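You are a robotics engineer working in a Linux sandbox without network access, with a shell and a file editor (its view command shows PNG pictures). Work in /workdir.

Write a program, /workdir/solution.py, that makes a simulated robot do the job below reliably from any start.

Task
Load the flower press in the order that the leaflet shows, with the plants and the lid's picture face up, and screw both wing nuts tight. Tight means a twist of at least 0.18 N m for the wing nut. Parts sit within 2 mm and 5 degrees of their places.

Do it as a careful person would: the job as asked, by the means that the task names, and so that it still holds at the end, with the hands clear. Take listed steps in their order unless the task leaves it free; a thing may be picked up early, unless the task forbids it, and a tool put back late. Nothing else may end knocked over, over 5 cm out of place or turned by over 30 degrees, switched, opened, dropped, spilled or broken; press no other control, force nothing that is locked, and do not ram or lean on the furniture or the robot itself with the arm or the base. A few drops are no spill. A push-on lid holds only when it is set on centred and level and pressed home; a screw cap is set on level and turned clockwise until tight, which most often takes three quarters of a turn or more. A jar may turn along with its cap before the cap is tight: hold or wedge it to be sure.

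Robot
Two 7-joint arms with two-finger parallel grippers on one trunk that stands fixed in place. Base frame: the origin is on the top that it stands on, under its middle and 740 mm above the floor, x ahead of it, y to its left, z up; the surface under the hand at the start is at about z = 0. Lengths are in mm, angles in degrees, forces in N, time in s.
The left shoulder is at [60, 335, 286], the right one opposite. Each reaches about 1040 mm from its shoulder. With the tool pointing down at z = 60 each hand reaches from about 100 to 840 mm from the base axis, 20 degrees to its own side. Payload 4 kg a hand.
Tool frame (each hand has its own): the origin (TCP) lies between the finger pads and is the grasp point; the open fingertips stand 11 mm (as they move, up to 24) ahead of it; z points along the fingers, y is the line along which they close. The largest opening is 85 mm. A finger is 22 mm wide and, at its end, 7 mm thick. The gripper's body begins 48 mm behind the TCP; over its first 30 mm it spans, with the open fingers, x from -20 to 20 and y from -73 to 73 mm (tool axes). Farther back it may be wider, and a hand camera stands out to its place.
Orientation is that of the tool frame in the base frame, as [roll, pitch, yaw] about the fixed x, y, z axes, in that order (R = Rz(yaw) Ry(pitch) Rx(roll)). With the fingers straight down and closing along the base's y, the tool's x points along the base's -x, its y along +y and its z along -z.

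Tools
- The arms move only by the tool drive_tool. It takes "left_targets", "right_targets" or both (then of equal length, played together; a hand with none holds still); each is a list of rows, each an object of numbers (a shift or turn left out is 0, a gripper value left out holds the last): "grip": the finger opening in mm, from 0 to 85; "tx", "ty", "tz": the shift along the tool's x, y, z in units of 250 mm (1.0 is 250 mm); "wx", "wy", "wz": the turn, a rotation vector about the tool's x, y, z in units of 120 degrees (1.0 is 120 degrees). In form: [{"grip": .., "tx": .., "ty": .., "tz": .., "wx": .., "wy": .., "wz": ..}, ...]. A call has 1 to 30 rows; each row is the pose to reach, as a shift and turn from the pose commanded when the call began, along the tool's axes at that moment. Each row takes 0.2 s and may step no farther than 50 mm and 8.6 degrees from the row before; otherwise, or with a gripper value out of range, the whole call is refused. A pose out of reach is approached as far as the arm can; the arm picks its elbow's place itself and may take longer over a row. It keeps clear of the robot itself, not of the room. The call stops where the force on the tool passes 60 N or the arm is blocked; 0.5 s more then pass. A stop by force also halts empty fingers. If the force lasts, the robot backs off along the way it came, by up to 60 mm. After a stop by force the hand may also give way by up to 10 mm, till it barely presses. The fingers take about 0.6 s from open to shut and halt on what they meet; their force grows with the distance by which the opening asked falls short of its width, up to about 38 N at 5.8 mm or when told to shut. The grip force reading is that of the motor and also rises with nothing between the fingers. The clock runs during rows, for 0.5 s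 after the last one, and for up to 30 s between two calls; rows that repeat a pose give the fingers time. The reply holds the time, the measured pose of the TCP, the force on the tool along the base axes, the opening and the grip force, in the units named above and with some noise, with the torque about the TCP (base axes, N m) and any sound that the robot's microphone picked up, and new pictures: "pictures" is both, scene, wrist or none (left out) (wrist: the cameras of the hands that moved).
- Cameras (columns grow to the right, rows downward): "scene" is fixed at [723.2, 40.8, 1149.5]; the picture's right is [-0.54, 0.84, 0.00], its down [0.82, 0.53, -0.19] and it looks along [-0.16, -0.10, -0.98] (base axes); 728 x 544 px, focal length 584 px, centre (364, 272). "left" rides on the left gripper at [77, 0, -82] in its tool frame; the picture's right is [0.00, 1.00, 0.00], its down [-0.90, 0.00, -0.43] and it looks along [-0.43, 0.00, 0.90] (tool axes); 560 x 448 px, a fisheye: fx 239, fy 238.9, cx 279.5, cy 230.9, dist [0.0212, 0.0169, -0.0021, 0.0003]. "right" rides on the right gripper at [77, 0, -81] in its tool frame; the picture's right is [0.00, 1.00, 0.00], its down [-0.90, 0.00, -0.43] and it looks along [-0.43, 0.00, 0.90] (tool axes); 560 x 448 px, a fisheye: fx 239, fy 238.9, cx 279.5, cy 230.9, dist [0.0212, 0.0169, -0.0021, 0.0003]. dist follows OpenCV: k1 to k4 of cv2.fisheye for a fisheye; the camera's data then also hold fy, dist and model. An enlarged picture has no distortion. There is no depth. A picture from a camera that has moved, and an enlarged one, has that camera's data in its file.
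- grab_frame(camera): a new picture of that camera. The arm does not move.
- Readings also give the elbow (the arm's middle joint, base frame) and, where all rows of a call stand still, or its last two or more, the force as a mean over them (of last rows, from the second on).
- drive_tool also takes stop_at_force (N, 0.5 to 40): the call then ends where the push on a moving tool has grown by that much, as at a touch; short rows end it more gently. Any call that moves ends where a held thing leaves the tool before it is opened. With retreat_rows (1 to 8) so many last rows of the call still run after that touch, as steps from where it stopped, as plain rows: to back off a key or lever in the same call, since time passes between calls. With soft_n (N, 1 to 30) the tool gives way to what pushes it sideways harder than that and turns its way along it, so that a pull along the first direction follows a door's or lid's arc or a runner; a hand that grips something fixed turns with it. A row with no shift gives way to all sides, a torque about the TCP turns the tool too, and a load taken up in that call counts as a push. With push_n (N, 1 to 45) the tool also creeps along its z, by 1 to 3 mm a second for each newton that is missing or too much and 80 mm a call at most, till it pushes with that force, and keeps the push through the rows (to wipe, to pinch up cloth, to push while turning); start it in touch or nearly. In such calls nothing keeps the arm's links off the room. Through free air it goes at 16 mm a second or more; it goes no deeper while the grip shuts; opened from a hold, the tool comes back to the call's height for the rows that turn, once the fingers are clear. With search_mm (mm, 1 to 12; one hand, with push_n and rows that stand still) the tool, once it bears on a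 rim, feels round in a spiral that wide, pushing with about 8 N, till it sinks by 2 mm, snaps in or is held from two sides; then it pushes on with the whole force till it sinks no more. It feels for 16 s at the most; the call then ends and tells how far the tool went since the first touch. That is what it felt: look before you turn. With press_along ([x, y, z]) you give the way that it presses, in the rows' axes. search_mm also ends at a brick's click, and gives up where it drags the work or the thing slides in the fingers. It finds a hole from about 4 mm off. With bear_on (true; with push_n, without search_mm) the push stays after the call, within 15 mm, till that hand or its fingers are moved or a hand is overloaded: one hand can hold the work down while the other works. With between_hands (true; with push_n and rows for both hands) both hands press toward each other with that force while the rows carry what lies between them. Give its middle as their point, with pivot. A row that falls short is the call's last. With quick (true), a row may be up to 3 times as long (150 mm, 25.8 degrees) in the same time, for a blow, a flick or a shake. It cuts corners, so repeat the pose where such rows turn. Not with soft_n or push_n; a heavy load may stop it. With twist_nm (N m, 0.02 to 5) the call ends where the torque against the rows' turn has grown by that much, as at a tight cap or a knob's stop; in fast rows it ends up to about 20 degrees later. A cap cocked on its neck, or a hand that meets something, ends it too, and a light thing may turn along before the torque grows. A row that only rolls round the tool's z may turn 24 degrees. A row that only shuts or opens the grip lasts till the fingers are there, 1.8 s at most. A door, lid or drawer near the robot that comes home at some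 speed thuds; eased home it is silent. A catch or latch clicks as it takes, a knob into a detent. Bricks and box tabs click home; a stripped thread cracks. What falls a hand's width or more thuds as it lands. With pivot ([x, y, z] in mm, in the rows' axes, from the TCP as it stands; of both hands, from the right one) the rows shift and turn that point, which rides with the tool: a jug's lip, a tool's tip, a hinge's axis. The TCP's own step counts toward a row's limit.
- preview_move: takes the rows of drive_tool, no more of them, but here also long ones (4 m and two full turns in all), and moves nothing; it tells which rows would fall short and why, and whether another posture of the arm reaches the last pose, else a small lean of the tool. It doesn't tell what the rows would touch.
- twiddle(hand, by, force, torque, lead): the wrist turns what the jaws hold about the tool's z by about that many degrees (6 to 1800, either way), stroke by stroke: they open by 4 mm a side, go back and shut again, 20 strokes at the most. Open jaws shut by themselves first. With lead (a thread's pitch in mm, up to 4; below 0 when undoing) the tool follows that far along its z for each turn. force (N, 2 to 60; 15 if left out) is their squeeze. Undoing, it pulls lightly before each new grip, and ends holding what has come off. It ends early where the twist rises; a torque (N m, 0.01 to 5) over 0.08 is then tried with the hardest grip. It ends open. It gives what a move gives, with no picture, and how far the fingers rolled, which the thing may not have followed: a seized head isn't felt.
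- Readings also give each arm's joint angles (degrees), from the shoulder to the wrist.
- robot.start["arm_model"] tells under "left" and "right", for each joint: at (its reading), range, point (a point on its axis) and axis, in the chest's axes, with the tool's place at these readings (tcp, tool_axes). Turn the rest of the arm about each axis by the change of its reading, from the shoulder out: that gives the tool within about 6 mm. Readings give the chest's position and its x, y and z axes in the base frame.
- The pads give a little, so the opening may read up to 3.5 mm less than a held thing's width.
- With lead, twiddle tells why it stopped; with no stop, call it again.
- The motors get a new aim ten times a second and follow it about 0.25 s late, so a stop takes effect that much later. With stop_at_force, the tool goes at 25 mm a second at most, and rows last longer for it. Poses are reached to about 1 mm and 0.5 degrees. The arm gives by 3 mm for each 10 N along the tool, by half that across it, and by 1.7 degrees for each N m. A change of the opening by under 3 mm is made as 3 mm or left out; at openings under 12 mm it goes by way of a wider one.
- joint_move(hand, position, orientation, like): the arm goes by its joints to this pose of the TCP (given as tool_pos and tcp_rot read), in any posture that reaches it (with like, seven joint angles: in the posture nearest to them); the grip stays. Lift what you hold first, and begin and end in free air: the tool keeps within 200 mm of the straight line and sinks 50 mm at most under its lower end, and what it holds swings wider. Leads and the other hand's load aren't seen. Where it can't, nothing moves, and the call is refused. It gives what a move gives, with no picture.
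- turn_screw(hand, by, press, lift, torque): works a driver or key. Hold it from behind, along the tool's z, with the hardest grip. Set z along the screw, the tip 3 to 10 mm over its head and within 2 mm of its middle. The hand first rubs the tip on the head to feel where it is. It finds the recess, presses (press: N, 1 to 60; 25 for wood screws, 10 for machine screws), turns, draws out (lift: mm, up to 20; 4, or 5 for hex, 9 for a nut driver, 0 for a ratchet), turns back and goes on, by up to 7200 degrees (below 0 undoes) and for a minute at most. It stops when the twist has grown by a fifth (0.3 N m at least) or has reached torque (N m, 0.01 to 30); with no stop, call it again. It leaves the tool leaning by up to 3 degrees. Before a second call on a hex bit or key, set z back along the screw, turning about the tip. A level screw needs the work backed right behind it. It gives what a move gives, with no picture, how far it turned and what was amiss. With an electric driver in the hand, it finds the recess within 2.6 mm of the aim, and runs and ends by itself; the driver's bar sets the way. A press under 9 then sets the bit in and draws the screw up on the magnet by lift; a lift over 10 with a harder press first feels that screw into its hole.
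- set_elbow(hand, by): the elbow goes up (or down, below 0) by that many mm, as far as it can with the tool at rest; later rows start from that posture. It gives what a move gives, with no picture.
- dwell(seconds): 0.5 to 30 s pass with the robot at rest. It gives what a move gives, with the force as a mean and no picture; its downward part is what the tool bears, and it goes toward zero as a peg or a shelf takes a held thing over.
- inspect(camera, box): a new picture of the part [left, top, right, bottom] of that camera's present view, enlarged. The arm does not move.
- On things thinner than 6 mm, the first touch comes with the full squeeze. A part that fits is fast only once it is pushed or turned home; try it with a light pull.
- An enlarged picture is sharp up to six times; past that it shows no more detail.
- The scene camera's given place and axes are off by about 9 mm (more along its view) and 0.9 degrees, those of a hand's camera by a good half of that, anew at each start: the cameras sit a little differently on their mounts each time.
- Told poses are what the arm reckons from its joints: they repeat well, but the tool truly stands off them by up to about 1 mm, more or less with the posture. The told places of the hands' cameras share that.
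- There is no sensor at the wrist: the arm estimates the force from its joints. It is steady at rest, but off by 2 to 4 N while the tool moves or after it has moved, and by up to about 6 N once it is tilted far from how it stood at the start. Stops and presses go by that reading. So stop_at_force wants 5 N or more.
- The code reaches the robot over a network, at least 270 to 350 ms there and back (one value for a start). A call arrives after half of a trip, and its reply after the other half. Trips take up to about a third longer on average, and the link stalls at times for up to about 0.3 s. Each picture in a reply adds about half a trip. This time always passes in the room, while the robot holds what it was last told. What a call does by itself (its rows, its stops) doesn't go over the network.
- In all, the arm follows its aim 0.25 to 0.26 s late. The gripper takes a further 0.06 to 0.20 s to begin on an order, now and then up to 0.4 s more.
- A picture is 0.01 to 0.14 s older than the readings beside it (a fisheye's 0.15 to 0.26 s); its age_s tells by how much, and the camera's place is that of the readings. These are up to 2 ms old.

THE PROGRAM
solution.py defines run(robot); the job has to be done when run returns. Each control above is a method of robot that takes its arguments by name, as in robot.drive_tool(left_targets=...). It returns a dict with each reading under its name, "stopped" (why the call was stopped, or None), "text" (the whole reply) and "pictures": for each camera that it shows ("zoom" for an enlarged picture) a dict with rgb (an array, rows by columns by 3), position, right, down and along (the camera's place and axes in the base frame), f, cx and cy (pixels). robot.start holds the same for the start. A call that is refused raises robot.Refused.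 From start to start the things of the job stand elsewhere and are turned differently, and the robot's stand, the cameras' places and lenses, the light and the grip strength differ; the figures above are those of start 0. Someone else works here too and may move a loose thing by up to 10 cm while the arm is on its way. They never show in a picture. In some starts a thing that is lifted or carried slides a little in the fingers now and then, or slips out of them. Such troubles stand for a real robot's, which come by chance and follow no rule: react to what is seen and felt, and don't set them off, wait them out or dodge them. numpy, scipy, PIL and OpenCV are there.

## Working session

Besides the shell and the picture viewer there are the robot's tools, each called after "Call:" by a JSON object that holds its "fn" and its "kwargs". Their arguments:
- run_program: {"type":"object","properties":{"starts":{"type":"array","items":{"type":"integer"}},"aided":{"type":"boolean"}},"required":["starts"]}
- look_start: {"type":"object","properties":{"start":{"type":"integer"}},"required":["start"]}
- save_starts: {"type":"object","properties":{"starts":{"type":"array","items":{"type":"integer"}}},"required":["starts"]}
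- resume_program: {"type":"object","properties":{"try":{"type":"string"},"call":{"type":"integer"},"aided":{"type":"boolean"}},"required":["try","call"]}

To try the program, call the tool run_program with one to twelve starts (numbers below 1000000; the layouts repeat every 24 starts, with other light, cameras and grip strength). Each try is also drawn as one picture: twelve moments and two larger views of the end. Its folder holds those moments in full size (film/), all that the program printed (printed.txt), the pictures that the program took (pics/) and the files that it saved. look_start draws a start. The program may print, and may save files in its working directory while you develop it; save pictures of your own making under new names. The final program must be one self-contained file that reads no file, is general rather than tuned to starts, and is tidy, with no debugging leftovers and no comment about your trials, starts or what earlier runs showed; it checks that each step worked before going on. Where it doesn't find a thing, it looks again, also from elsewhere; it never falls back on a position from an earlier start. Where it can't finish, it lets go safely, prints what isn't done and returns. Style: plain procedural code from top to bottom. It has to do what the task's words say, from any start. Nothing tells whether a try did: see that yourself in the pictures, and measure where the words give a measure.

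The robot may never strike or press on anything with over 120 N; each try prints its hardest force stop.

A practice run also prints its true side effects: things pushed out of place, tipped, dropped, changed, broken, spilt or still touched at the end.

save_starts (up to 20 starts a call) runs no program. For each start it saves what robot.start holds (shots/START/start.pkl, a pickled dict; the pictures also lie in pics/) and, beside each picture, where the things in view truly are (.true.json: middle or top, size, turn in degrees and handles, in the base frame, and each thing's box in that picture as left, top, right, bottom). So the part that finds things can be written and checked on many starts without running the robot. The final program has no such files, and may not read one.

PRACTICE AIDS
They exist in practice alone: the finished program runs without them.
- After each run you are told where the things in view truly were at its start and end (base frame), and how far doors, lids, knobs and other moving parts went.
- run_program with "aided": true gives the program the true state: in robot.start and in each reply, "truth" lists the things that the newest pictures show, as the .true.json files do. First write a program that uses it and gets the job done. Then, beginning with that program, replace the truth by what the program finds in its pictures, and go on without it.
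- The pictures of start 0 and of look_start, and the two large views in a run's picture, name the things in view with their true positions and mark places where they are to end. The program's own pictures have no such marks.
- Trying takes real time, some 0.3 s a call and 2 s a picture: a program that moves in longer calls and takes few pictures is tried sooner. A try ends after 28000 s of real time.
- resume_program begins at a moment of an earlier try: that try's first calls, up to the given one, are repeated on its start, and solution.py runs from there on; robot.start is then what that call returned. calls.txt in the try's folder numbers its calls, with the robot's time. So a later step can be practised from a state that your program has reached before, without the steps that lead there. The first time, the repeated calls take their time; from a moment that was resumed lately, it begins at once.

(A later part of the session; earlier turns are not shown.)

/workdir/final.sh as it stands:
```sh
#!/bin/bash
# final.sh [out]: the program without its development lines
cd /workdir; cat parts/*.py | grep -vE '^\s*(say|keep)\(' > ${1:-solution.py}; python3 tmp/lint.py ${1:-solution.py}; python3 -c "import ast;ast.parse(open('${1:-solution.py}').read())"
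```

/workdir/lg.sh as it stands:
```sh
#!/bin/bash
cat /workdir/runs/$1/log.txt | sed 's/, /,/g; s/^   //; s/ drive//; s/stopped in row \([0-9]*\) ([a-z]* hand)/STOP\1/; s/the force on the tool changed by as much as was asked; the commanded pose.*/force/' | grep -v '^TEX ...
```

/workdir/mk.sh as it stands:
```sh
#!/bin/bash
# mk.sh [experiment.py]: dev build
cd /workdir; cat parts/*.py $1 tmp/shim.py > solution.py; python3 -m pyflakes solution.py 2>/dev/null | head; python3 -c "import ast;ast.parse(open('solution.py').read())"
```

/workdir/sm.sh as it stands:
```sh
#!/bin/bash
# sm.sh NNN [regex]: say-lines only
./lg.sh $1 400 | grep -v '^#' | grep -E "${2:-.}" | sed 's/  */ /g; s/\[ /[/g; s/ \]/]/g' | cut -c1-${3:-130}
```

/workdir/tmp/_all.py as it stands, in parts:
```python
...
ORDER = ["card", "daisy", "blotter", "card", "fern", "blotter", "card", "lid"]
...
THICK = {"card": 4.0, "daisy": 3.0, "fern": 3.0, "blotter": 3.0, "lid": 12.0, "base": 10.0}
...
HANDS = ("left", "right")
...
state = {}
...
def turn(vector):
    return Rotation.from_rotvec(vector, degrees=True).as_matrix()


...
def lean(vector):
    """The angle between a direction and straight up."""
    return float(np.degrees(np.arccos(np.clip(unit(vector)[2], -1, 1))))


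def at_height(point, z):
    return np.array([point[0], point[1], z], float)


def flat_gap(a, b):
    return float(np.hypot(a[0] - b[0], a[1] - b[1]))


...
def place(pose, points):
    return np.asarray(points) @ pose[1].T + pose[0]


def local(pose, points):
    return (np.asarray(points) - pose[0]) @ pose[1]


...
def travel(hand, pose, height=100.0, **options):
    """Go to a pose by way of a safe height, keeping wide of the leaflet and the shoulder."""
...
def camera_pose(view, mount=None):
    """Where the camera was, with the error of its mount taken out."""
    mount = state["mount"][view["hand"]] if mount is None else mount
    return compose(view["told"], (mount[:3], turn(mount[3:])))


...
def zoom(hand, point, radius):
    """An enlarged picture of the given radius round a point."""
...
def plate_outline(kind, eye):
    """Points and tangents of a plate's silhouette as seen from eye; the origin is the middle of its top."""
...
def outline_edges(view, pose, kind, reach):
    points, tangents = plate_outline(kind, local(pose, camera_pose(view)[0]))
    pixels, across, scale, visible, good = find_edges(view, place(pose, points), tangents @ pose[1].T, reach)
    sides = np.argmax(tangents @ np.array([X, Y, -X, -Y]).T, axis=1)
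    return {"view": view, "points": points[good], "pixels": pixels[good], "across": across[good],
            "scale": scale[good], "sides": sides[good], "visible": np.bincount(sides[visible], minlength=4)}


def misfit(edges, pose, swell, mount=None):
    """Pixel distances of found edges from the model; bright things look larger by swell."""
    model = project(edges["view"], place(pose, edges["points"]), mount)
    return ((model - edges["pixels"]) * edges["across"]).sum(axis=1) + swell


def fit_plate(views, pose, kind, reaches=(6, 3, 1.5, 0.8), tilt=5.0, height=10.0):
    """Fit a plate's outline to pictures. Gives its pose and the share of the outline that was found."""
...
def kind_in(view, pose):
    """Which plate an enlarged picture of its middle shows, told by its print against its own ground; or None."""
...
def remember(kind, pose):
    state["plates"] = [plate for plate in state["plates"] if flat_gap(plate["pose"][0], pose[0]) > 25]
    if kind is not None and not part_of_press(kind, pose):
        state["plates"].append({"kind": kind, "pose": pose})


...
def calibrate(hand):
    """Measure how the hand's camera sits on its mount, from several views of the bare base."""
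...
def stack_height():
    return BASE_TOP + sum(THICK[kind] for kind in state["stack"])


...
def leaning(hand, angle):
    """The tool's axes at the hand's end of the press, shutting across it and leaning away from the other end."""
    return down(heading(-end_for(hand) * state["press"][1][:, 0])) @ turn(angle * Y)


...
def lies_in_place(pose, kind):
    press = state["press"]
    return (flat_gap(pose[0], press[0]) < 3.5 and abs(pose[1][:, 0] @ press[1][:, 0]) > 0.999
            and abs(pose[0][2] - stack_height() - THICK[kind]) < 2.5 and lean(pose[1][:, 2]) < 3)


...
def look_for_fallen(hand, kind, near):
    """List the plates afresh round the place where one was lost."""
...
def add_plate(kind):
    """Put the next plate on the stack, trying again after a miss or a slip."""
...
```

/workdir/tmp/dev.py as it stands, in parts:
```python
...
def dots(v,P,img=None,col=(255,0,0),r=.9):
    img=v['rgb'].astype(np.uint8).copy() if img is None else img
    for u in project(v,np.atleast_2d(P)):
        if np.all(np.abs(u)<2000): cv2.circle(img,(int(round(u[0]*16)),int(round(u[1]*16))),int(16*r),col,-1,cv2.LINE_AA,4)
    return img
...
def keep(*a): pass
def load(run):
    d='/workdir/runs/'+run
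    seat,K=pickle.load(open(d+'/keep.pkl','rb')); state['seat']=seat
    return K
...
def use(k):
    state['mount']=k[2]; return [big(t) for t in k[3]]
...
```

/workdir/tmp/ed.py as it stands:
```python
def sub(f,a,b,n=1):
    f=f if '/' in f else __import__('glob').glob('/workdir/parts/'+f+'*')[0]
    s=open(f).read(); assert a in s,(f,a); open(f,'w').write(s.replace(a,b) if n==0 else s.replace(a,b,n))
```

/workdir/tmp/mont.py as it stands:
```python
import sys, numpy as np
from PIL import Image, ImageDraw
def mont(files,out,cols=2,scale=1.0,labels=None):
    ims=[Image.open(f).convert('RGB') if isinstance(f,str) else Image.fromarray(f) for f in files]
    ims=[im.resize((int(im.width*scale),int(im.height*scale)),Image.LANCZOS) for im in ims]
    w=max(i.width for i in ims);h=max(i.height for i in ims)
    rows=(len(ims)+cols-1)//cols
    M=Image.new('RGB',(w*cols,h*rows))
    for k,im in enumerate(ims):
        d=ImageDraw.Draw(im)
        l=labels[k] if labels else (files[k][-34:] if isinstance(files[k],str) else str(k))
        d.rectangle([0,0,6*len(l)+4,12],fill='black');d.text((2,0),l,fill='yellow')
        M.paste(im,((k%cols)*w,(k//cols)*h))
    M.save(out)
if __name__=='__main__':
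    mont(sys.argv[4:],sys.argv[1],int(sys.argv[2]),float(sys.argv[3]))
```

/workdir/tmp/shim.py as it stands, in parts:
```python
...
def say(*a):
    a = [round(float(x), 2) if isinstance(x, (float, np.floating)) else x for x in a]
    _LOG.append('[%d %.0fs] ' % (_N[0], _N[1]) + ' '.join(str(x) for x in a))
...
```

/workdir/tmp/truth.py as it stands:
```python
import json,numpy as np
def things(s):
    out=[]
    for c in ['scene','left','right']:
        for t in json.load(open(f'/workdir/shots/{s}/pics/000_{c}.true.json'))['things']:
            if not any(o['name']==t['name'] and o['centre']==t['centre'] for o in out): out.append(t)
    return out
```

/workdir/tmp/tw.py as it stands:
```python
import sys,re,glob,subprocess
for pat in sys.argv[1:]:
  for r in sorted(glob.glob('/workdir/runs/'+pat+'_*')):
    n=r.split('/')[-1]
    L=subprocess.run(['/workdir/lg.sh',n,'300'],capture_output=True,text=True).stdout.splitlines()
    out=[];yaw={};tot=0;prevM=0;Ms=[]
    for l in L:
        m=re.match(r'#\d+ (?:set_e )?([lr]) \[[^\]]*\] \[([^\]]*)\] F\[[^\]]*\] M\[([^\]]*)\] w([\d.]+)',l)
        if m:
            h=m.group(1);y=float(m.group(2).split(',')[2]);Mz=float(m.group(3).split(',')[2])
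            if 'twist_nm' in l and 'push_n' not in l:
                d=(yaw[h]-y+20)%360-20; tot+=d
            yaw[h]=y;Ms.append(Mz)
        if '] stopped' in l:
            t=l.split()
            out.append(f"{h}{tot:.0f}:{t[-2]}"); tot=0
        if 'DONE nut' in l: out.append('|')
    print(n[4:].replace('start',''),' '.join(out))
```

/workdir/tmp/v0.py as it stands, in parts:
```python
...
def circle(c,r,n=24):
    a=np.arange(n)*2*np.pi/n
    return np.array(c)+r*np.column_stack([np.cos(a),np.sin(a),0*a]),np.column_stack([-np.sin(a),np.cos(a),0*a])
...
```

View /workdir/tmp/m.png

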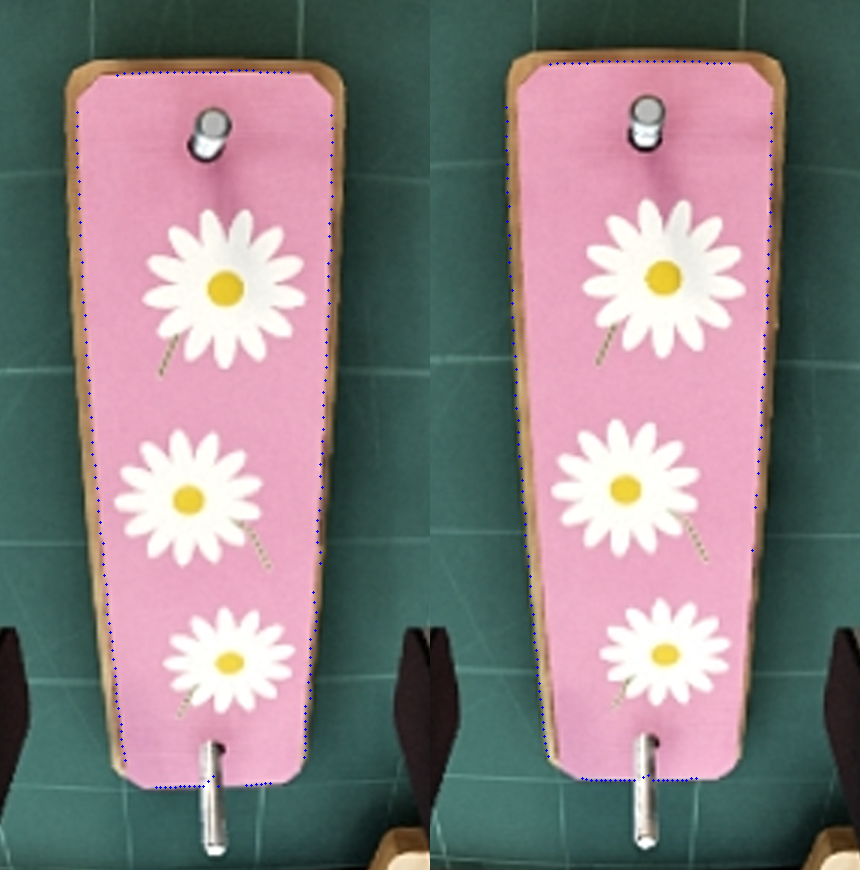

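```bash
cd /workdir/tmp && cat > t11.py <<'E'
from dev import *
K=load('046_start153')
k=[k for k in K if k[0]=='hover' and k[1]>110][0]
a=use(k); view=a[0]; print(view['hand'],k[2],view['rgb'].shape,view['f'],view['dist'])
pose=(np.array([480.3,-22,21]),turn(91.4*Z))
for rs in ((1.5,),(1.5,0.8),(3,),(3,1.5),(3,1.5,0.8),(2,1)):
    p,s=fit_plate([view],pose,'card',rs); print(rs,p[0],round(s,2))
    e=outline_edges(view,p,'card',rs[-1]); m=misfit(e,p,0)
    for sd in range(4): print('   ',sd,e['visible'][sd],(e['sides']==sd).sum(),np.percentile(m[e['sides']==sd],[10,50,90]) if (e['sides']==sd).any() else '')
E
python3 t11.py; cd ..; ./sm.sh 046_start153 'cal|rise' 130
```

```text
left {'left': array([ 1.46, -0.54,  0.49,  0.01,  0.03, -0.04]), 'right': array([ 0.7 ,  1.31, -0.92, -0.42,  1.01, -0.02])} (448, 560, 3) [239.  238.9] [ 0.02  0.02 -0.    0.  ]
(1.5,) [479.88 -20.79  20.95] 0.92
    0 60 60 [-0.36 -0.1   0.18]
    1 25 24 [-0.34 -0.04  0.17]
    2 60 59 [-1.18 -0.09  0.24]
    3 25 25 [-0.39 -0.03  0.18]
(1.5, 0.8) [479.86 -20.79  20.86] 0.9
    0 60 60 [-0.38 -0.12  0.16]
    1 25 25 [-0.43 -0.06  0.11]
    2 60 59 [-1.16 -0.14  0.23]
    3 25 25 [-0.55 -0.08  0.16]
(3,) [480.78 -19.17  25.01] 0.5
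    0 60 52 [-3.17 -0.97  0.37]
    1 25 24 [-0.56 -0.18 -0.05]
    2 60 60 [-3.38 -0.45  0.04]
    3 25 25 [-0.5  -0.29  0.16]
(3, 1.5) [480.59 -19.27  25.01] 0.65
    0 60 52 [-1.61 -0.09  1.01]
    1 25 25 [-0.37  0.02  0.12]
    2 60 60 [-1.1  -0.11  0.32]
    3 25 25 [-0.39 -0.14  0.3 ]
(3, 1.5, 0.8) [480.55 -19.33  24.86] 0.67
    0 60 51 [-1.2  -0.11  1.24]
    1 25 25 [-0.37  0.03  0.11]
    2 60 60 [-1.08 -0.14  0.32]
    3 25 25 [-0.43 -0.12  0.32]
(2, 1) [479.86 -20.78  20.86] 0.9
    0 60 60 [-0.38 -0.14  0.16]
    1 25 25 [-0.43 -0.07  0.1 ]
    2 60 59 [-1.17 -0.14  0.23]
    3 25 25 [-0.55 -0.08  0.15]
[16 30s] cal left 6 [1.46 -1.21 1.9 0.01 0.03 -0.04] [480.27 -21.73 14.] 90.98 0.72
[24 40s] rise 1.55 [[-0.17,-0.12],[0.24,-0.04],[-0.09,0.06],[0.03,0.11]]
[37 67s] cal right 6 [0.7 0.67 0.43 -0.42 1.01 -0.02] [480.13 -23.36 14.] 90.96 0.65
[45 77s] rise 1.49 [[-0.02,-0.12],[0.14,0.12],[0.13,0.05],[-0.25,-0.06]]
```

```bash
cd /workdir && sed -n '/^def plate_seated/,/^def loose_plate/p;/^def add_plate/,$p' parts/70_stack.py
```

```text
def plate_seated(hand, kind):
    """Whether that plate shows on top of the stack, with both bolts standing clear."""
    top = (at_height(state["press"][0], stack_height() + THICK[kind]), state["press"][1])
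    close = zoom(hand, top[0], 40)
    keep("seated", [close], top)
    say("seated", kind, kind_in(close, top))
    return kind_in(close, top) == kind and all(find_bolt(hand, bolt_tip(end)) is not None for end in (-1, 1))


def lies_in_place(pose, kind):
    press = state["press"]
    return (flat_gap(pose[0], press[0]) < 3.5 and abs(pose[1][:, 0] @ press[1][:, 0]) > 0.999
            and abs(pose[0][2] - stack_height() - THICK[kind]) < 2.5 and lean(pose[1][:, 2]) < 3)


def loose_plate(kind, hand, near, turned):
def add_plate(kind):
    """Put the next plate on the stack, trying again after a miss or a slip."""
    if np.linalg.norm(state["shifted"]) > 45:
        shift_press(-60 * unit(state["shifted"]))
    near, turned = state["press"][0] + 250 * SIDE[state["busy"]] * Y, []
    for attempt in range(20):
        plate = loose_plate(kind, state["busy"], near, turned)
        if plate is None:
            return False
        near = plate["pose"][0]
        hand = state["busy"] = hand_for(plate["pose"][0])
        park(OTHER[hand])
        pose = close_look(hand, plate, kind)
        if pose is not None:
            if lies_in_place(pose, kind) and plate_seated(hand, kind):
                remember(None, pose)
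                return True
            held = pick_plate(hand, pose, kind, attempt)
            if held is None:
                continue
            lifted = compose(state["pose"][hand], held)
            if plate["kind"] != kind and kind_in(zoom(hand, lifted[0], 40), lifted) != kind:
                turned.append(pose[0])
                held = turn_over(hand, held, kind)
                hand = hand if held is None else OTHER[hand]
            if held is not None and thread_plate(hand, held, kind) and plate_seated(hand, kind):
                return True
            say("FAILED to thread", kind)
            put_back(hand)
            near = state["pose"][hand][0]
        look_for_fallen(hand, kind, near)
    return False
```

```bash
cd /workdir && python3 - <<'E'
import sys; sys.path.insert(0,'tmp')
from ed import sub
sub('70','''def plate_seated(hand, kind):
    """Whether that plate shows on top of the stack, with both bolts standing clear."""
    top = (at_height(state["press"][0], stack_height() + THICK[kind]), state["press"][1])
''','''def place_for(kind):
    """The pose that a plate has once it is on the stack."""
    return at_height(state["press"][0], stack_height() + THICK[kind]), state["press"][1]


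def plate_seated(hand, kind):
    """Whether that plate shows on top of the stack, with both bolts standing clear."""
    top = place_for(kind)
''')
sub('70','''    press = state["press"]
    return (flat_gap(pose[0], press[0]) < 3.5 and abs(pose[1][:, 0] @ press[1][:, 0]) > 0.999
            and abs(pose[0][2] - stack_height() - THICK[kind]) < 2.5 and lean(pose[1][:, 2]) < 3)
''','''    position, axes = place_for(kind)
    return (flat_gap(pose[0], position) < 3.5 and abs(pose[1][:, 0] @ axes[:, 0]) > 0.999
            and abs(pose[0][2] - position[2]) < 2.5 and lean(pose[1][:, 2]) < 3)


def fell_into_place(hand, kind):
    """Whether a plate that was lost over the press has dropped over both bolts."""
    top = place_for(kind)
    travel(hand, (at_height(top[0], 105), leaning(hand, 0)), 105, grip=85)
    views = [zoom(hand, place(top, x * X), 38) for x in (75, -75)]
    pose, support = fit_plate(views, top, kind, (2, 1, 0.5), tilt=1.0, height=1.0)
    keep("fell", views, top, kind)
    say("fell?", kind, pose[0] - top[0], support, lies_in_place(pose, kind))
    return support > 0.6 and lies_in_place(pose, kind) and plate_seated(hand, kind)
''')
sub('70','''            near = state["pose"][hand][0]
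        look_for_fallen(hand, kind, near)
''','''            near = state["pose"][hand][0]
        if flat_gap(near, state["press"][0]) < 60 and fell_into_place(hand, kind):
            remember(None, state["press"])
            return True
        look_for_fallen(hand, kind, near)
''')
E
cat > tmp/e16.py <<'E'
def do_job(todo):
    if not all(calibrate(hand) for hand in HANDS): return
    for kind in ORDER:
        say("BEFORE", kind, fell_into_place(state["busy"], kind))
        if not add_plate(kind): return
        say("AFTER", kind, fell_into_place(state["busy"], kind))
        state["stack"].append(kind)
E
./mk.sh tmp/e16.py
```

```text
(no output)
```

Call:
{"fn": "run_program", "kwargs": {"starts": [153,118,150]}}

```text
start 153: the program ran to its end; ended at 552 s after 410 calls; force stops 0; side effects: none; picture: runs/047_start153/film.png
truly, at the start (base frame, mm): flower press base middle [480.0, -22.0, 30.0], turned 91.0 degrees; corrugated card middle [464.0, -263.0, 20.0], turned 90.0 degrees; daisy sheet middle [628.0, -263.0, 20.0], turned 90.0 degrees; blotter middle [382.0, -263.0, 20.0], turned 90.0 degrees; corrugated card middle [633.0, 265.0, 20.0], turned 93.0 degrees; fern sheet middle [469.0, 257.0, 20.0], turned 93.0 degrees; blotter middle [551.0, 261.0, 20.0], turned 93.0 degrees; corrugated card middle [546.0, -263.0, 20.0], turned 90.0 degrees; press lid middle [402.0, 205.0, 24.0], turned -97.0 degrees; brass washer middle [590.0, -396.0, 20.0], turned 90.0 degrees; brass washer middle [589.0, 396.0, 20.0], turned 93.0 degrees; wing nut middle [481.0, -398.0, 16.0], turned 33.0 degrees; wing nut middle [492.0, 407.0, 16.0], turned 101.0 degrees; fern sheet board middle [509.0, 286.0, 11.0], turned 93.0 degrees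; flower press leaflet middle [211.0, 39.0, 133.0], turned 85.0 degrees; daisy sheet board middle [505.0, -290.0, 11.0], turned 90.0 degrees
truly, at the end (base frame, mm): flower press base middle [480.0, -22.0, 30.0], turned 91.0 degrees; corrugated card middle [481.0, -23.0, 16.0], turned 91.0 degrees; daisy sheet middle [481.0, -23.0, 19.0], turned 91.0 degrees; blotter middle [480.0, -22.0, 22.0], turned 91.0 degrees; corrugated card middle [480.0, -23.0, 35.0], turned 91.0 degrees; fern sheet middle [481.0, -22.0, 29.0], turned -89.0 degrees; blotter middle [479.0, -22.0, 32.0], turned 91.0 degrees; corrugated card middle [481.0, -23.0, 26.0], turned 91.0 degrees; press lid middle [479.0, -23.0, 43.0], turned -89.0 degrees; brass washer middle [590.0, -396.0, 20.0], turned 90.0 degrees; brass washer middle [589.0, 396.0, 20.0], turned 93.0 degrees; wing nut middle [479.0, -399.0, 15.0], turned 33.0 degrees; wing nut middle [493.0, 406.0, 15.0], turned 101.0 degrees; daisy sheet board middle [505.0, -290.0, 11.0], turned 90.0 degrees; fern sheet board middle [509.0, 286.0, 11.0], turned 93.0 degrees
Not done: card, daisy, blotter, card, fern, blotter, card, lid, left washer, right washer, left nut, right nut, last check of the nuts.

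start 118: the program ran to its end; ended at 1289 s after 787 calls; force stops 0; side effects: none; picture: runs/047_start118/film.png
truly, at the start (base frame, mm): flower press base middle [461.0, 22.0, 30.0], turned 81.0 degrees; corrugated card middle [464.0, -263.0, 20.0], turned 90.0 degrees; daisy sheet middle [628.0, -263.0, 20.0], turned 90.0 degrees; blotter middle [382.0, -263.0, 20.0], turned 90.0 degrees; corrugated card middle [628.0, 263.0, 20.0], turned 90.0 degrees; fern sheet middle [464.0, 263.0, 20.0], turned 90.0 degrees; blotter middle [546.0, 263.0, 20.0], turned 90.0 degrees; corrugated card middle [546.0, -263.0, 20.0], turned 90.0 degrees; press lid middle [404.0, 273.0, 22.0], turned 90.0 degrees; brass washer middle [590.0, -396.0, 20.0], turned 90.0 degrees; brass washer middle [590.0, 396.0, 20.0], turned 90.0 degrees; wing nut middle [453.0, -450.0, 7.0], turned 110.0 degrees; wing nut middle [433.0, 426.0, 7.0], turned 20.0 degrees; fern sheet board middle [505.0, 290.0, 11.0], turned 90.0 degrees; flower press leaflet middle [224.0, 12.0, 133.0], turned 89.0 degrees; daisy sheet board middle [505.0, -290.0, 11.0], turned 90.0 degrees
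truly, at the end (base frame, mm): flower press base middle [433.0, 27.0, 30.0], turned 80.0 degrees; corrugated card middle [433.0, 27.0, 35.0], turned 79.0 degrees; daisy sheet middle [434.0, 26.0, 19.0], turned 80.0 degrees; blotter middle [433.0, 27.0, 32.0], turned 79.0 degrees; corrugated card middle [433.0, 26.0, 26.0], turned 79.0 degrees; fern sheet middle [433.0, 27.0, 29.0], turned 80.0 degrees; blotter middle [433.0, 27.0, 22.0], turned 80.0 degrees; press lid middle [434.0, 27.0, 43.0], turned 80.0 degrees; brass washer middle [590.0, -396.0, 20.0], turned 90.0 degrees; brass washer middle [590.0, 396.0, 20.0], turned 90.0 degrees; wing nut middle [453.0, -450.0, 7.0], turned 110.0 degrees; wing nut middle [433.0, 426.0, 7.0], turned 20.0 degrees; fern sheet board middle [505.0, 290.0, 11.0], turned 90.0 degrees; daisy sheet board middle [506.0, -290.0, 11.0], turned 90.0 degrees
Not done: card, daisy, blotter, card, fern, blotter, card, lid, left washer, right washer, left nut, right nut, last check of the nuts.

start 150: the program ran to its end; ended at 454 s after 364 calls; force stops 0; side effects: none; picture: runs/047_start150/film.png
truly, at the start (base frame, mm): flower press base middle [445.0, -56.0, 30.0], turned 70.0 degrees; corrugated card middle [424.0, -327.0, 20.0], turned 96.0 degrees; daisy sheet middle [587.0, -309.0, 20.0], turned 96.0 degrees; blotter middle [342.0, -336.0, 20.0], turned 96.0 degrees; corrugated card middle [578.0, 213.0, 20.0], turned 90.0 degrees; fern sheet middle [414.0, 213.0, 20.0], turned 90.0 degrees; blotter middle [496.0, 213.0, 20.0], turned 90.0 degrees; corrugated card middle [505.0, -318.0, 20.0], turned 96.0 degrees; press lid middle [332.0, 213.0, 24.0], turned 90.0 degrees; brass washer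 middle [563.0, -446.0, 20.0], turned 96.0 degrees; brass washer middle [540.0, 346.0, 20.0], turned 90.0 degrees; wing nut middle [497.0, -473.0, 15.0], turned -76.0 degrees; wing nut middle [424.0, 359.0, 16.0], turned -97.0 degrees; daisy sheet board middle [467.0, -350.0, 11.0], turned 96.0 degrees; fern sheet board middle [455.0, 240.0, 11.0], turned 90.0 degrees; flower press leaflet middle [180.0, -32.0, 133.0], turned 89.0 degrees
truly, at the end (base frame, mm): flower press base middle [445.0, -55.0, 30.0], turned 70.0 degrees; corrugated card middle [444.0, -55.0, 16.0], turned 70.0 degrees; daisy sheet middle [445.0, -55.0, 19.0], turned 70.0 degrees; blotter middle [445.0, -55.0, 22.0], turned 70.0 degrees; corrugated card middle [445.0, -55.0, 35.0], turned 70.0 degrees; fern sheet middle [445.0, -56.0, 29.0], turned 70.0 degrees; blotter middle [445.0, -56.0, 32.0], turned 70.0 degrees; corrugated card middle [444.0, -55.0, 26.0], turned 70.0 degrees; press lid middle [445.0, -56.0, 43.0], turned 70.0 degrees; brass washer middle [563.0, -446.0, 20.0], turned 96.0 degrees; brass washer middle [540.0, 346.0, 20.0], turned 90.0 degrees; wing nut middle [497.0, -473.0, 15.0], turned -76.0 degrees; wing nut middle [425.0, 361.0, 15.0], turned -97.0 degrees; daisy sheet board middle [467.0, -350.0, 11.0], turned 96.0 degrees; fern sheet board middle [455.0, 240.0, 11.0], turned 90.0 degrees
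Not done: card, daisy, blotter, card, fern, blotter, card, lid, left washer, right washer, left nut, right nut, last check of the nuts.
```

```bash
cd /workdir; for s in 153 118 150; do echo == $s; ./sm.sh 047_start$s 'fell|BEFORE|AFTER|FAILED' 90 | sed 's/^\[[0-9]* [0-9]*s\] //' | paste -sd' ' | sed 's/\(BEFORE [a-z]* [A-Za-z]*\|AFTER [a-z]* [A-Za-z]*\) /\1\n/g'; done
```

```text
== 153
fell? card [0. 0. 0.] 0.0 True BEFORE card False
fell? card [1.18 -0.77 0.19] 0.88 True AFTER card True
fell? daisy [1.18 -0.77 -2.89] 0.89 False BEFORE daisy False
fell? daisy [0.22 -0.31 0.26] 0.92 True AFTER daisy True
fell? blotter [0.16 -0.29 -2.78] 0.92 False BEFORE blotter False
FAILED to thread blotter fell? blotter [-0.85 -0.84 8.02] 0.34 False fell? blotter [-0.16 0.5 0.33] 1.0 True AFTER blotter True
fell? card [1.02 0.54 -1.18] 0.38 False BEFORE card False
fell? card [1.34 -0.64 2.36] 0.67 True AFTER card True
fell? fern [1.51 0.76 1.97] 0.17 True BEFORE fern False
fell? fern [0.8 0.24 -0.52] 0.98 True AFTER fern True
fell? blotter [0.84 0.23 -2.69] 0.53 False BEFORE blotter False
fell? blotter [-0.49 0.6 0.] 0.19 True AFTER blotter False
fell? card [-0.11 0.88 -1.46] 0.56 True BEFORE card False
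fell? card [0.26 -0.81 -1.47] 0.94 True AFTER card True
fell? lid [1.83 0.84 -1.79] 0.31 True BEFORE lid False
fell? lid [-0.67 -0.69 -0.63] 0.96 True AFTER lid True
== 118
fell? card [0. 0. 0.] 0.0 True BEFORE card False
FAILED to thread card FAILED to thread card fell? card [0. 0. 0.] 0.0 True fell? card [-2.79 1.13 -0.] 0.17 True FAILED to thread card fell? card [0. 0. 0.] 0.0 True fell? card [-1.83 0.4 0.] 0.13 True fell? card [-0.43 -0.24 0.14] 0.82 True AFTER card True
fell? daisy [-0.51 -0.22 -2.65] 0.78 False BEFORE daisy False
FAILED to thread daisy fell? daisy [-1.3 -0.59 2.7] 0.35 False fell? daisy [1.02 -0.33 0.28] 0.96 True AFTER daisy True
fell? blotter [0.93 -0.39 -2.8] 0.94 False BEFORE blotter False
fell? blotter [-0.42 0.05 0.21] 0.94 True AFTER blotter True
fell? card [-0.23 -0.12 -0.61] 0.59 True BEFORE card False
fell? card [0.5 0.55 4.44] 0.57 False AFTER card False
fell? fern [0.19 -0.76 3.06] 0.64 False BEFORE fern False
fell? fern [-0.68 -0.05 0.83] 0.92 True AFTER fern True
fell? blotter [0.25 0.2 0.7] 0.64 True BEFORE blotter False
fell? blotter [0.22 0.57 -0.61] 0.92 True AFTER blotter True
fell? card [0.38 1.52 -2.76] 0.51 False BEFORE card False
fell? card [0.14 0.64 -0.21] 0.94 True AFTER card True
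fell? lid [-1.44 -0.9 -0.03] 0.14 True BEFORE lid False
fell? lid [0.39 0.13 -0.56] 1.0 True AFTER lid True
== 150
fell? card [-1.76 1.92 -0.] 0.3 True BEFORE card False
fell? card [-0.26 1.1 -0.55] 0.71 True AFTER card True
fell? daisy [-0.52 1.35 -1.09] 0.41 True BEFORE daisy False
fell? daisy [0.13 0.85 -0.39] 0.94 True AFTER daisy True
fell? blotter [0.18 0.91 -3.5] 0.96 False BEFORE blotter False
fell? blotter [0.62 0.94 -0.42] 0.96 True AFTER blotter True
fell? card [0.71 0.18 -2.3] 0.87 True BEFORE card False
fell? card [-0.11 -0.01 2.92] 0.75 False AFTER card False
fell? fern [0.5 -0.02 2.82] 0.57 False BEFORE fern False
fell? fern [0.71 -0.25 -0.11] 0.93 True AFTER fern True
fell? blotter [0.74 -0.23 -1.48] 0.57 True BEFORE blotter False
fell? blotter [-0.18 -0.7 0.13] 0.98 True AFTER blotter True
fell? card [-0.26 -0.68 -4.06] 0.94 False BEFORE card False
fell? card [-0.05 -0.5 0.54] 0.98 True AFTER card True
fell? lid [-1.25 1.75 -0.4] 0.33 True BEFORE lid False
fell? lid [-0.16 -0.44 -0.72] 1.0 True AFTER lid True
```

```bash
cd /workdir && ./sm.sh 047_start118 'close|between|MISS|FAIL|drag|shifted|seated|entered|beside' 75 | sed 's/^\[\([0-9]*\) [0-9]*s\]/\1/' | head -90
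```

```text
59 close card [463.12 -263.02 22.22] 90.15 0.31 1.0
63 between 5.75 [0.57 0.36 1.07] 0.98
66 FAILED to thread card
79 close card [490.98 -181.8 18.66] 87.3 8.28 0.96
82 drag [490.98 -181.8 18.66] [-11.49 0.66 0.] [0.02 0.2 -0.85]
88 close card [490.55 -181.74 18.34] 87.36 8.43 1.0
91 drag [490.55 -181.74 18.34] [-11.19 0.63 0.] [-4.05 0.44 -0.42]
97 close card [490.04 -181.57 18.54] 87.78 8.42 1.0
104 between 4.45 [-0.11 -0.11 0.26] 0.86
105 MISSED 50.0
112 close card [489. -177.96 17.63] 81.47 8.24 0.98
117 between 3.91 [0.78 -0.8 0.35] 0.82
118 MISSED 50.4
124 close card [490.05 -177.47 17.96] 81.63 7.66 0.95
131 between 7.08 [0.3 0.18 0.77] 0.95
140 close card [534.96 -260.37 20.47] 80.68 0.05 0.95
144 close card [534.1 -258.72 22.76] 80.64 0.54 1.0
151 between 6.56 [-0.37 0.59 -0.01] 1.0
164 FAILED to thread card
193 close card [503.36 17.22 12.48] 81.51 21.22 0.69
205 shifted [-29.65 4.56 0.] [-30. 4.6 0.]
223 close card [500.92 17.28 3.82] 80.68 0.55 1.0
226 drag [500.92 17.28 3.82] [28.7 -4.71 -0.] [0.58 0.02 -1.2]
231 close card [528.07 12.84 4.21] 80.83 1.11 0.98
234 close card [528.18 13.07 3.79] 80.74 0.52 0.98
241 between 7.13 [0.17 -0.41 0.47] 1.0
254 FAILED to thread card
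283 close card [474.79 20.92 11.97] 82.03 20.27 0.74
295 shifted [-29.62 4.76 0.] [-30.5 4.4 0.]
312 close card [472.06 20.48 3.82] 80.59 0.33 1.0
315 drag [472.06 20.48 3.82] [28.08 -4.65 -0.] [0.34 0.12 -1.1]
320 close card [499.5 16.28 4.03] 80.63 0.77 1.0
323 close card [499.71 16.22 3.96] 80.59 0.95 1.0
329 between 7.7 [-0.11 -0.13 0.76] 1.0
345 entered True
349 seated card card
355 seated card card
372 shifted [59.35 -8.83 -0.] [59. -9.4 0.]
389 close daisy [627.83 -263.7 21.09] 90.1 0.57 0.98
394 between 6.62 [-0.44 0.38 0.64] 0.89
399 FAILED to thread daisy
415 close daisy [509.83 26.78 13.85] 80.68 22.23 0.95
426 shifted [-29.63 4.72 0.] [-30.1 4.7 0.]
444 close daisy [509.17 26.72 3.53] 80.31 0.98 1.0
447 drag [509.17 26.72 3.53] [22.85 -3.9 -0.] [1.03 -1.62 -0.41]
452 close daisy [528.74 22.27 3.59] 80.41 0.48 1.0
455 close daisy [528.64 22.42 2.73] 80.39 0.16 1.0
462 between 4.13 [-0.03 -0.06 0.49] 1.0
475 entered True
491 entered True
495 seated daisy daisy
501 seated daisy daisy
509 close blotter [546.14 261.79 20.92] 90.12 0.86 1.0
513 between 7.08 [0.22 -0.09 0.89] 1.0
527 entered False
543 entered True
547 seated blotter blotter
553 seated blotter blotter
561 close card [627.94 261.57 21.73] 90.1 0.15 1.0
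568 between 7.74 [-0. -0.15 0.51] 1.0
585 entered True
589 seated card card
600 close fern [464.26 262.08 21.41] 90.13 0.65 1.0
603 drag [460.26 262.08 21.41] [8. 0.02 -0.] [-1.16 -0.18 -0.7]
608 close fern [471.09 261.46 21.2] 90.07 1.0 1.0
611 drag [468.81 261.46 21.2] [4.56 0.01 -0.] [-0.01 0.84 -0.38]
616 close fern [475.33 260.89 21.88] 90.13 0.74 1.0
623 between 6.3 [-0.12 -0.1 -0.41] 1.0
638 entered True
642 seated fern fern
648 seated fern fern
654 seated blotter fern
670 close blotter [381.76 -263.28 20.91] 90.09 0.31 1.0
676 between 7.67 [-0.25 0.47 1.74] 1.0
689 entered True
693 seated blotter blotter
699 seated blotter blotter
708 close card [477.14 -266.03 22.09] 80.69 0.26 0.9
714 between 7.76 [-0.08 0.42 0.94] 0.89
731 entered True
735 seated card card
741 seated card card
750 close lid [405.43 272.22 27.63] 90.36 15.21 1.0
757 between 10.22 [0.11 -0.09 0.2] 1.0
774 entered True
778 seated lid lid
784 seated lid lid
```

```bash
cd /workdir/tmp && cat > t12.py <<'E'
from dev import *
ims=[]
for run in ('047_start153','047_start118','047_start150'):
  K=load(run)
  for k in [k for k in K if k[0]=='fell']:
    views,top,kind=use(k)
    out=[]
    for rs,h in (((2,1,.5),1.0),((1.5,1,.5),1.0),((1.5,.8),1.0),((2,1,.5,.5),.1),((1.5,1,.7,.5),.1)):
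        p,s=fit_plate(views,top,kind,rs,tilt=1.0 if h==1 else .1,height=h); out.append('%.2f/%+.1f'%(s,p[0][2]-top[0][2]))
    print(run[-3:],k[1],kind,kind_in(views[0],(place(top,70*X),top[1])) and '',*out)
    p,s=fit_plate(views,top,kind,(2,1,.5),tilt=1.0,height=1.0)
    if run.endswith('153') and kind=='blotter' and s<0.3 or run.endswith('150') and kind=='card' and p[0][2]-top[0][2]>2.5:
        for v in views:
            e=outline_edges(v,p,kind,.5); img=dots(v,place(p,plate_outline(kind,local(p,camera_pose(v)[0]))[0]),r=1.5)
            for u in e['pixels']: cv2.circle(img,(int(u[0]),int(u[1])),2,(0,0,255),-1)
            ims.append(img)
mont(ims,'m.png',4,.7,['']*len(ims))
E
python3 t12.py | grep -E 'card|blotter' | cut -c1-90
```

```text
153 48 card  0.00/+0.0 0.00/+0.0 0.00/+0.0 0.00/+0.0 0.00/+0.0
153 89 card  0.88/+0.2 0.88/+0.2 0.88/+0.2 0.90/+0.1 0.90/+0.1
153 132 blotter  0.92/-2.8 0.92/-2.8 0.94/-2.8 0.94/-2.7 0.38/-0.0
153 155 blotter None 0.34/+8.0 0.34/+8.0 0.34/+8.0 0.23/-0.0 0.23/-0.0
153 198 blotter  1.00/+0.3 1.00/+0.3 0.96/+0.3 1.00/+0.3 1.00/+0.3
153 204 card  0.38/-1.2 0.41/-3.7 0.41/-3.7 0.26/+0.1 0.00/+0.0
153 238 card None 0.67/+2.4 0.63/-0.5 0.74/+0.9 0.00/+0.0 0.82/+0.8
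153 287 blotter  0.53/-2.7 0.70/-0.3 0.67/+0.4 0.23/-0.2 0.53/+0.0
153 328 blotter  0.19/+0.0 0.48/-0.9 0.17/+1.5 0.71/+0.0 0.69/+0.0
153 331 card  0.56/-1.5 0.55/-1.9 0.53/-1.9 0.54/+0.0 0.55/+0.0
153 365 card  0.94/-1.5 0.94/-1.5 0.92/-1.5 0.76/-0.3 0.76/-0.3
118 47 card  0.00/+0.0 0.00/+0.0 0.00/+0.0 0.00/+0.0 0.00/+0.0
118 167 card None 0.00/+0.0 0.00/+0.0 0.00/+0.0 0.00/+0.0 0.00/+0.0
118 181 card None 0.17/-0.0 0.00/+0.0 0.00/+0.0 0.00/+0.0 0.00/+0.0
118 257 card None 0.00/+0.0 0.00/+0.0 0.00/+0.0 0.00/+0.0 0.00/+0.0
118 270 card None 0.13/+0.0 0.00/+0.0 0.00/+0.0 0.13/+0.0 0.00/+0.0
118 354 card  0.82/+0.1 0.82/+0.1 0.80/+0.1 0.84/+0.0 0.84/+0.0
118 506 blotter  0.94/-2.8 0.94/-2.8 0.58/-1.9 0.53/-0.0 0.57/-0.0
118 552 blotter None 0.94/+0.2 0.94/+0.2 0.94/+0.2 0.94/+0.2 0.94/+0.1
118 558 card None 0.59/-0.6 0.59/-0.6 0.60/-1.9 0.00/+0.0 0.59/+0.0
118 594 card None 0.57/+4.4 0.82/+3.0 0.81/+3.0 0.78/+1.0 0.89/+0.2
118 653 blotter None 0.64/+0.7 0.52/+0.9 0.57/+0.3 0.67/+0.3 0.54/-0.0
118 698 blotter  0.92/-0.6 0.92/-0.6 0.91/-0.6 0.92/+0.2 0.92/-0.4
118 704 card None 0.51/-2.8 0.51/-2.8 0.50/-2.8 0.51/-0.2 0.18/-0.1
118 740 card  0.94/-0.2 0.94/-0.2 0.94/-0.2 0.94/-0.1 0.94/-0.1
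150 48 card  0.30/-0.0 0.00/+0.0 0.00/+0.0 0.30/-0.0 0.00/+0.0
150 89 card  0.71/-0.5 0.71/-0.5 0.72/-0.5 0.72/-0.5 0.72/-0.5
150 134 blotter  0.96/-3.5 0.96/-3.5 0.94/-3.5 0.00/+0.0 0.00/+0.0
150 164 blotter  0.96/-0.4 0.96/-0.4 0.96/-0.4 0.96/-0.4 0.96/-0.4
150 170 card  0.87/-2.3 0.53/-2.2 0.50/-2.3 0.46/+0.0 0.49/+0.2
150 200 card None 0.75/+2.9 0.77/+0.3 0.74/+0.3 0.85/+0.6 0.77/+0.0
150 256 blotter  0.57/-1.5 0.57/-1.5 0.56/-1.4 0.56/-0.2 0.58/-0.3
150 287 blotter None 0.98/+0.1 0.98/+0.1 0.97/+0.1 0.98/+0.1 0.98/+0.1
150 293 card  0.94/-4.1 0.52/-2.3 0.46/-2.4 0.20/-0.1 0.00/+0.0
150 322 card  0.98/+0.5 0.96/+0.5 0.96/+0.5 0.98/+0.5 0.98/+0.5
```

View /workdir/tmp/m.png

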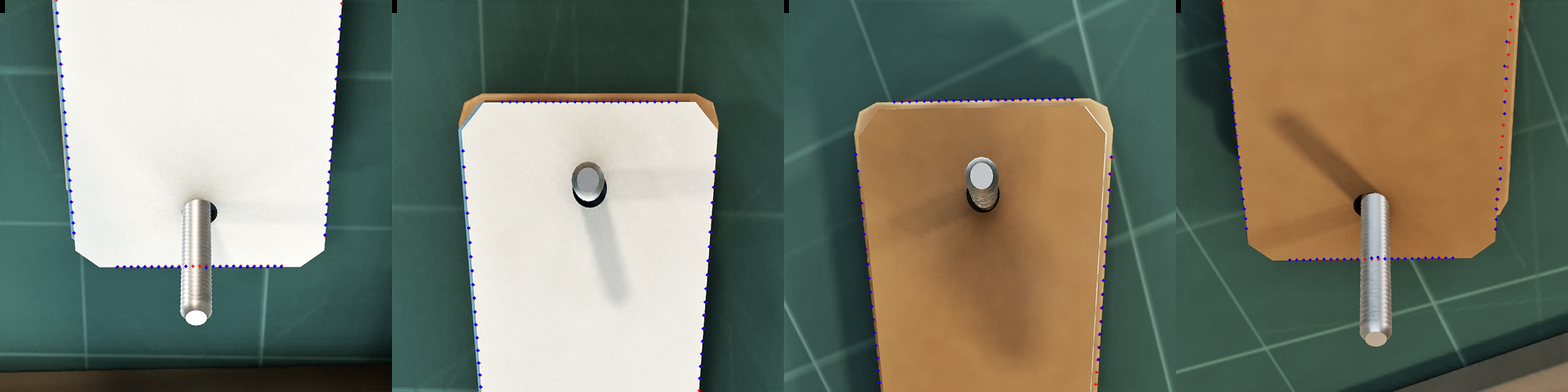

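```bash
cd /workdir/tmp && python3 t12.py | grep -vE 'card|blotter' | awk '{print $1,$2,$3,$NF}' | paste -sd';'; cd .. && python3 - <<'E'
import sys; sys.path.insert(0,'tmp')
from ed import sub
sub('70','''(2, 1, 0.5), tilt=1.0, height=1.0)''','''(1.5, 1, 0.7, 0.5), tilt=0.1, height=0.1)''')
sub('70','''and abs(pose[0][2] - position[2]) < 2.5 and lean''','''and -2.5 < pose[0][2] - position[2] < 6 and lean''')
E
cat > tmp/e15.py <<'E'
_begin = begin
def begin(robot):
    class R:
        def __getattr__(s, n): return getattr(robot, n)
    r = R(); r.start = dict(robot.start, pictures={h: robot.grab_frame(camera=h)["pictures"][h] for h in HANDS})
    _begin(r)
def do_job(todo):
    state["mount"] = {'left': np.array([ 1.46, -0.54,  0.49,  0.01,  0.03, -0.04]), 'right': np.array([ 0.7 ,  1.31, -0.92, -0.42,  1.01, -0.02])}
    state["press"] = (np.array([480.4, -23.2, 14.0]), turn(91 * Z)); state["stack"] = list(ORDER[:1])
    for kind in ORDER[1:3]:
        ok = add_plate(kind)
        say("RESULT", kind, ok)
        if not ok: return
        state["stack"].append(kind)
E
./mk.sh tmp/e15.py
```

```text
153 95 daisy 0.35/-0.0;153 126 daisy 0.92/+0.2;153 244 fern 0.51/+0.3;153 281 fern 0.98/-0.1;153 371 lid 0.00/+0.0;153 406 lid 0.96/-0.5;118 360 daisy 0.38/-0.1;118 402 daisy 0.33/-0.1;118 500 daisy 0.96/+0.2;118 597 fern 0.63/-0.0;118 647 fern 0.91/+0.6;118 746 lid 0.00/+0.0;118 783 lid 1.00/-0.4;150 95 daisy 0.32/-0.1;150 128 daisy 0.94/-0.4;150 203 fern 0.00/+0.0;150 250 fern 0.93/-0.0;150 328 lid 0.00/+0.0;150 360 lid 1.00/-0.6
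```

Call:
{"fn": "resume_program", "kwargs": {"try": "046_start153", "call": 110}}

```text
start 153: the program ran to its end; ended at 306 s after 80 calls; force stops 0; side effects: none; picture: runs/048_start153/film.png
truly, at the start (base frame, mm): flower press base middle [480.0, -22.0, 30.0], turned 91.0 degrees; corrugated card middle [464.0, -263.0, 20.0], turned 90.0 degrees; daisy sheet middle [628.0, -263.0, 20.0], turned 90.0 degrees; blotter middle [382.0, -263.0, 20.0], turned 90.0 degrees; corrugated card middle [633.0, 265.0, 20.0], turned 93.0 degrees; fern sheet middle [469.0, 257.0, 20.0], turned 93.0 degrees; blotter middle [551.0, 261.0, 20.0], turned 93.0 degrees; corrugated card middle [546.0, -263.0, 20.0], turned 90.0 degrees; press lid middle [402.0, 205.0, 24.0], turned -97.0 degrees; brass washer middle [590.0, -396.0, 20.0], turned 90.0 degrees; brass washer middle [589.0, 396.0, 20.0], turned 93.0 degrees; wing nut middle [481.0, -398.0, 16.0], turned 33.0 degrees; wing nut middle [492.0, 407.0, 16.0], turned 101.0 degrees; fern sheet board middle [509.0, 286.0, 11.0], turned 93.0 degrees; flower press leaflet middle [211.0, 39.0, 133.0], turned 85.0 degrees; daisy sheet board middle [505.0, -290.0, 11.0], turned 90.0 degrees
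truly, at the end (base frame, mm): flower press base middle [480.0, -22.0, 30.0], turned 91.0 degrees; corrugated card middle [481.0, -23.0, 16.0], turned 91.0 degrees; daisy sheet middle [480.0, -22.0, 20.0], turned 91.0 degrees; blotter middle [481.0, -23.0, 23.0], turned 91.0 degrees; corrugated card middle [633.0, 265.0, 20.0], turned 93.0 degrees; fern sheet middle [469.0, 257.0, 20.0], turned 93.0 degrees; blotter middle [551.0, 261.0, 20.0], turned 93.0 degrees; corrugated card middle [546.0, -263.0, 20.0], turned 90.0 degrees; press lid middle [402.0, 205.0, 24.0], turned -97.0 degrees; brass washer middle [590.0, -396.0, 20.0], turned 90.0 degrees; brass washer middle [589.0, 396.0, 20.0], turned 93.0 degrees; wing nut middle [479.0, -399.0, 15.0], turned 33.0 degrees; wing nut middle [492.0, 407.0, 16.0], turned 101.0 degrees; daisy sheet board middle [505.0, -290.0, 11.0], turned 90.0 degrees; fern sheet board middle [509.0, 286.0, 11.0], turned 93.0 degrees
Not done: card, daisy, blotter, card, fern, blotter, card, lid, left washer, right washer, left nut, right nut, last check of the nuts.
```

```bash
cd /workdir; ./sm.sh 048_start153 'fell|RESULT|close|seated|FAIL' 100; for s in 148 151 154 155 156 158; do echo == $s $(./sm.sh 046_start$s 'FAIL|MISS|shifted|drag|entered False' 200 | sed 's/^\[[0-9]* [0-9]*s\] //' | awk '{printf "%s %s; ", $1, ($1=="FAILED"? $4:"")}'); done; python3 tmp/tw.py 046 | cut -c1-120
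```

```text
[47 260s] close daisy [481.6 -22.96 22.] 91.06 2.17 0.67
[48 260s] seated daisy daisy
[50 260s] RESULT daisy True
[53 267s] close blotter [382.17 -263.88 20.76] 89.96 0.18 1.0
[77 300s] seated blotter blotter
[79 300s] RESULT blotter True
== 148 FAILED card; FAILED blotter; FAILED blotter; shifted ; drag ; entered ; FAILED lid;
== 151 FAILED blotter; drag ; FAILED card; shifted ; drag ; FAILED fern; drag ; FAILED lid; FAILED lid;
== 154 FAILED fern; shifted ; drag ;
== 155 entered ; FAILED card;
== 156 FAILED card; shifted ; drag ; FAILED lid;
== 158 FAILED daisy; shifted ; drag ; entered ; MISSED ;
147 l1872:0.61 | r2009:0.47 | l83:0.53 r5:0.54 l14:0.61
148 l1744:0.09 l57:0.51 | r2001:0.01 r263:0.75 | l104:0.29 l29:0.75 r2:0.73 l2:0.59
149 l1856:0.49 | r1950:0.24 r63:0.88 | l92:0.7 r5:0.5 l2:0.64
150 l1842:0.45 | r2012:0.55 | l51:0.21 l52:0.54 r6:0.62 l6:0.58
151 l1855:0.63 | r1992:0.53 | l100:0.65 r3:0.61 l3:0.65
152 l1808:0.34 | r1982:0.37 | l138:0.53 r18:0.58 l4:0.43
153 
154 l1840:0.45 | r2009:0.56 | l113:0.47 r4:0.53 l2:0.47
155 l1764:0.2 l84:0.43 | r1952:0.37 | l72:0.18 l12:0.52 r20:0.26 r22:0.63 l2:0.6 r2:0.51
156 l2335:0.6 | r2041:0.33 | l2:0.61 r5:0.35
157 l1822:0.5 | r1971:0.46 | l125:0.64 r33:0.71 l5:0.54 r4:0.36
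158 l1767:0.2 l70:0.55 | r2001:0.77 | l93:0.75 r1:0.8 l1:0.77
```

```bash
cd /workdir && ./final.sh tmp/final.py | grep -v "^\['aim" ; ./mk.sh && cp -r parts tmp/parts_049
```

```text
never called run
858 121 choices = [((-8, 0, -16, 10, -24, 20, -32, 30), (0, 6, 12, 1
```

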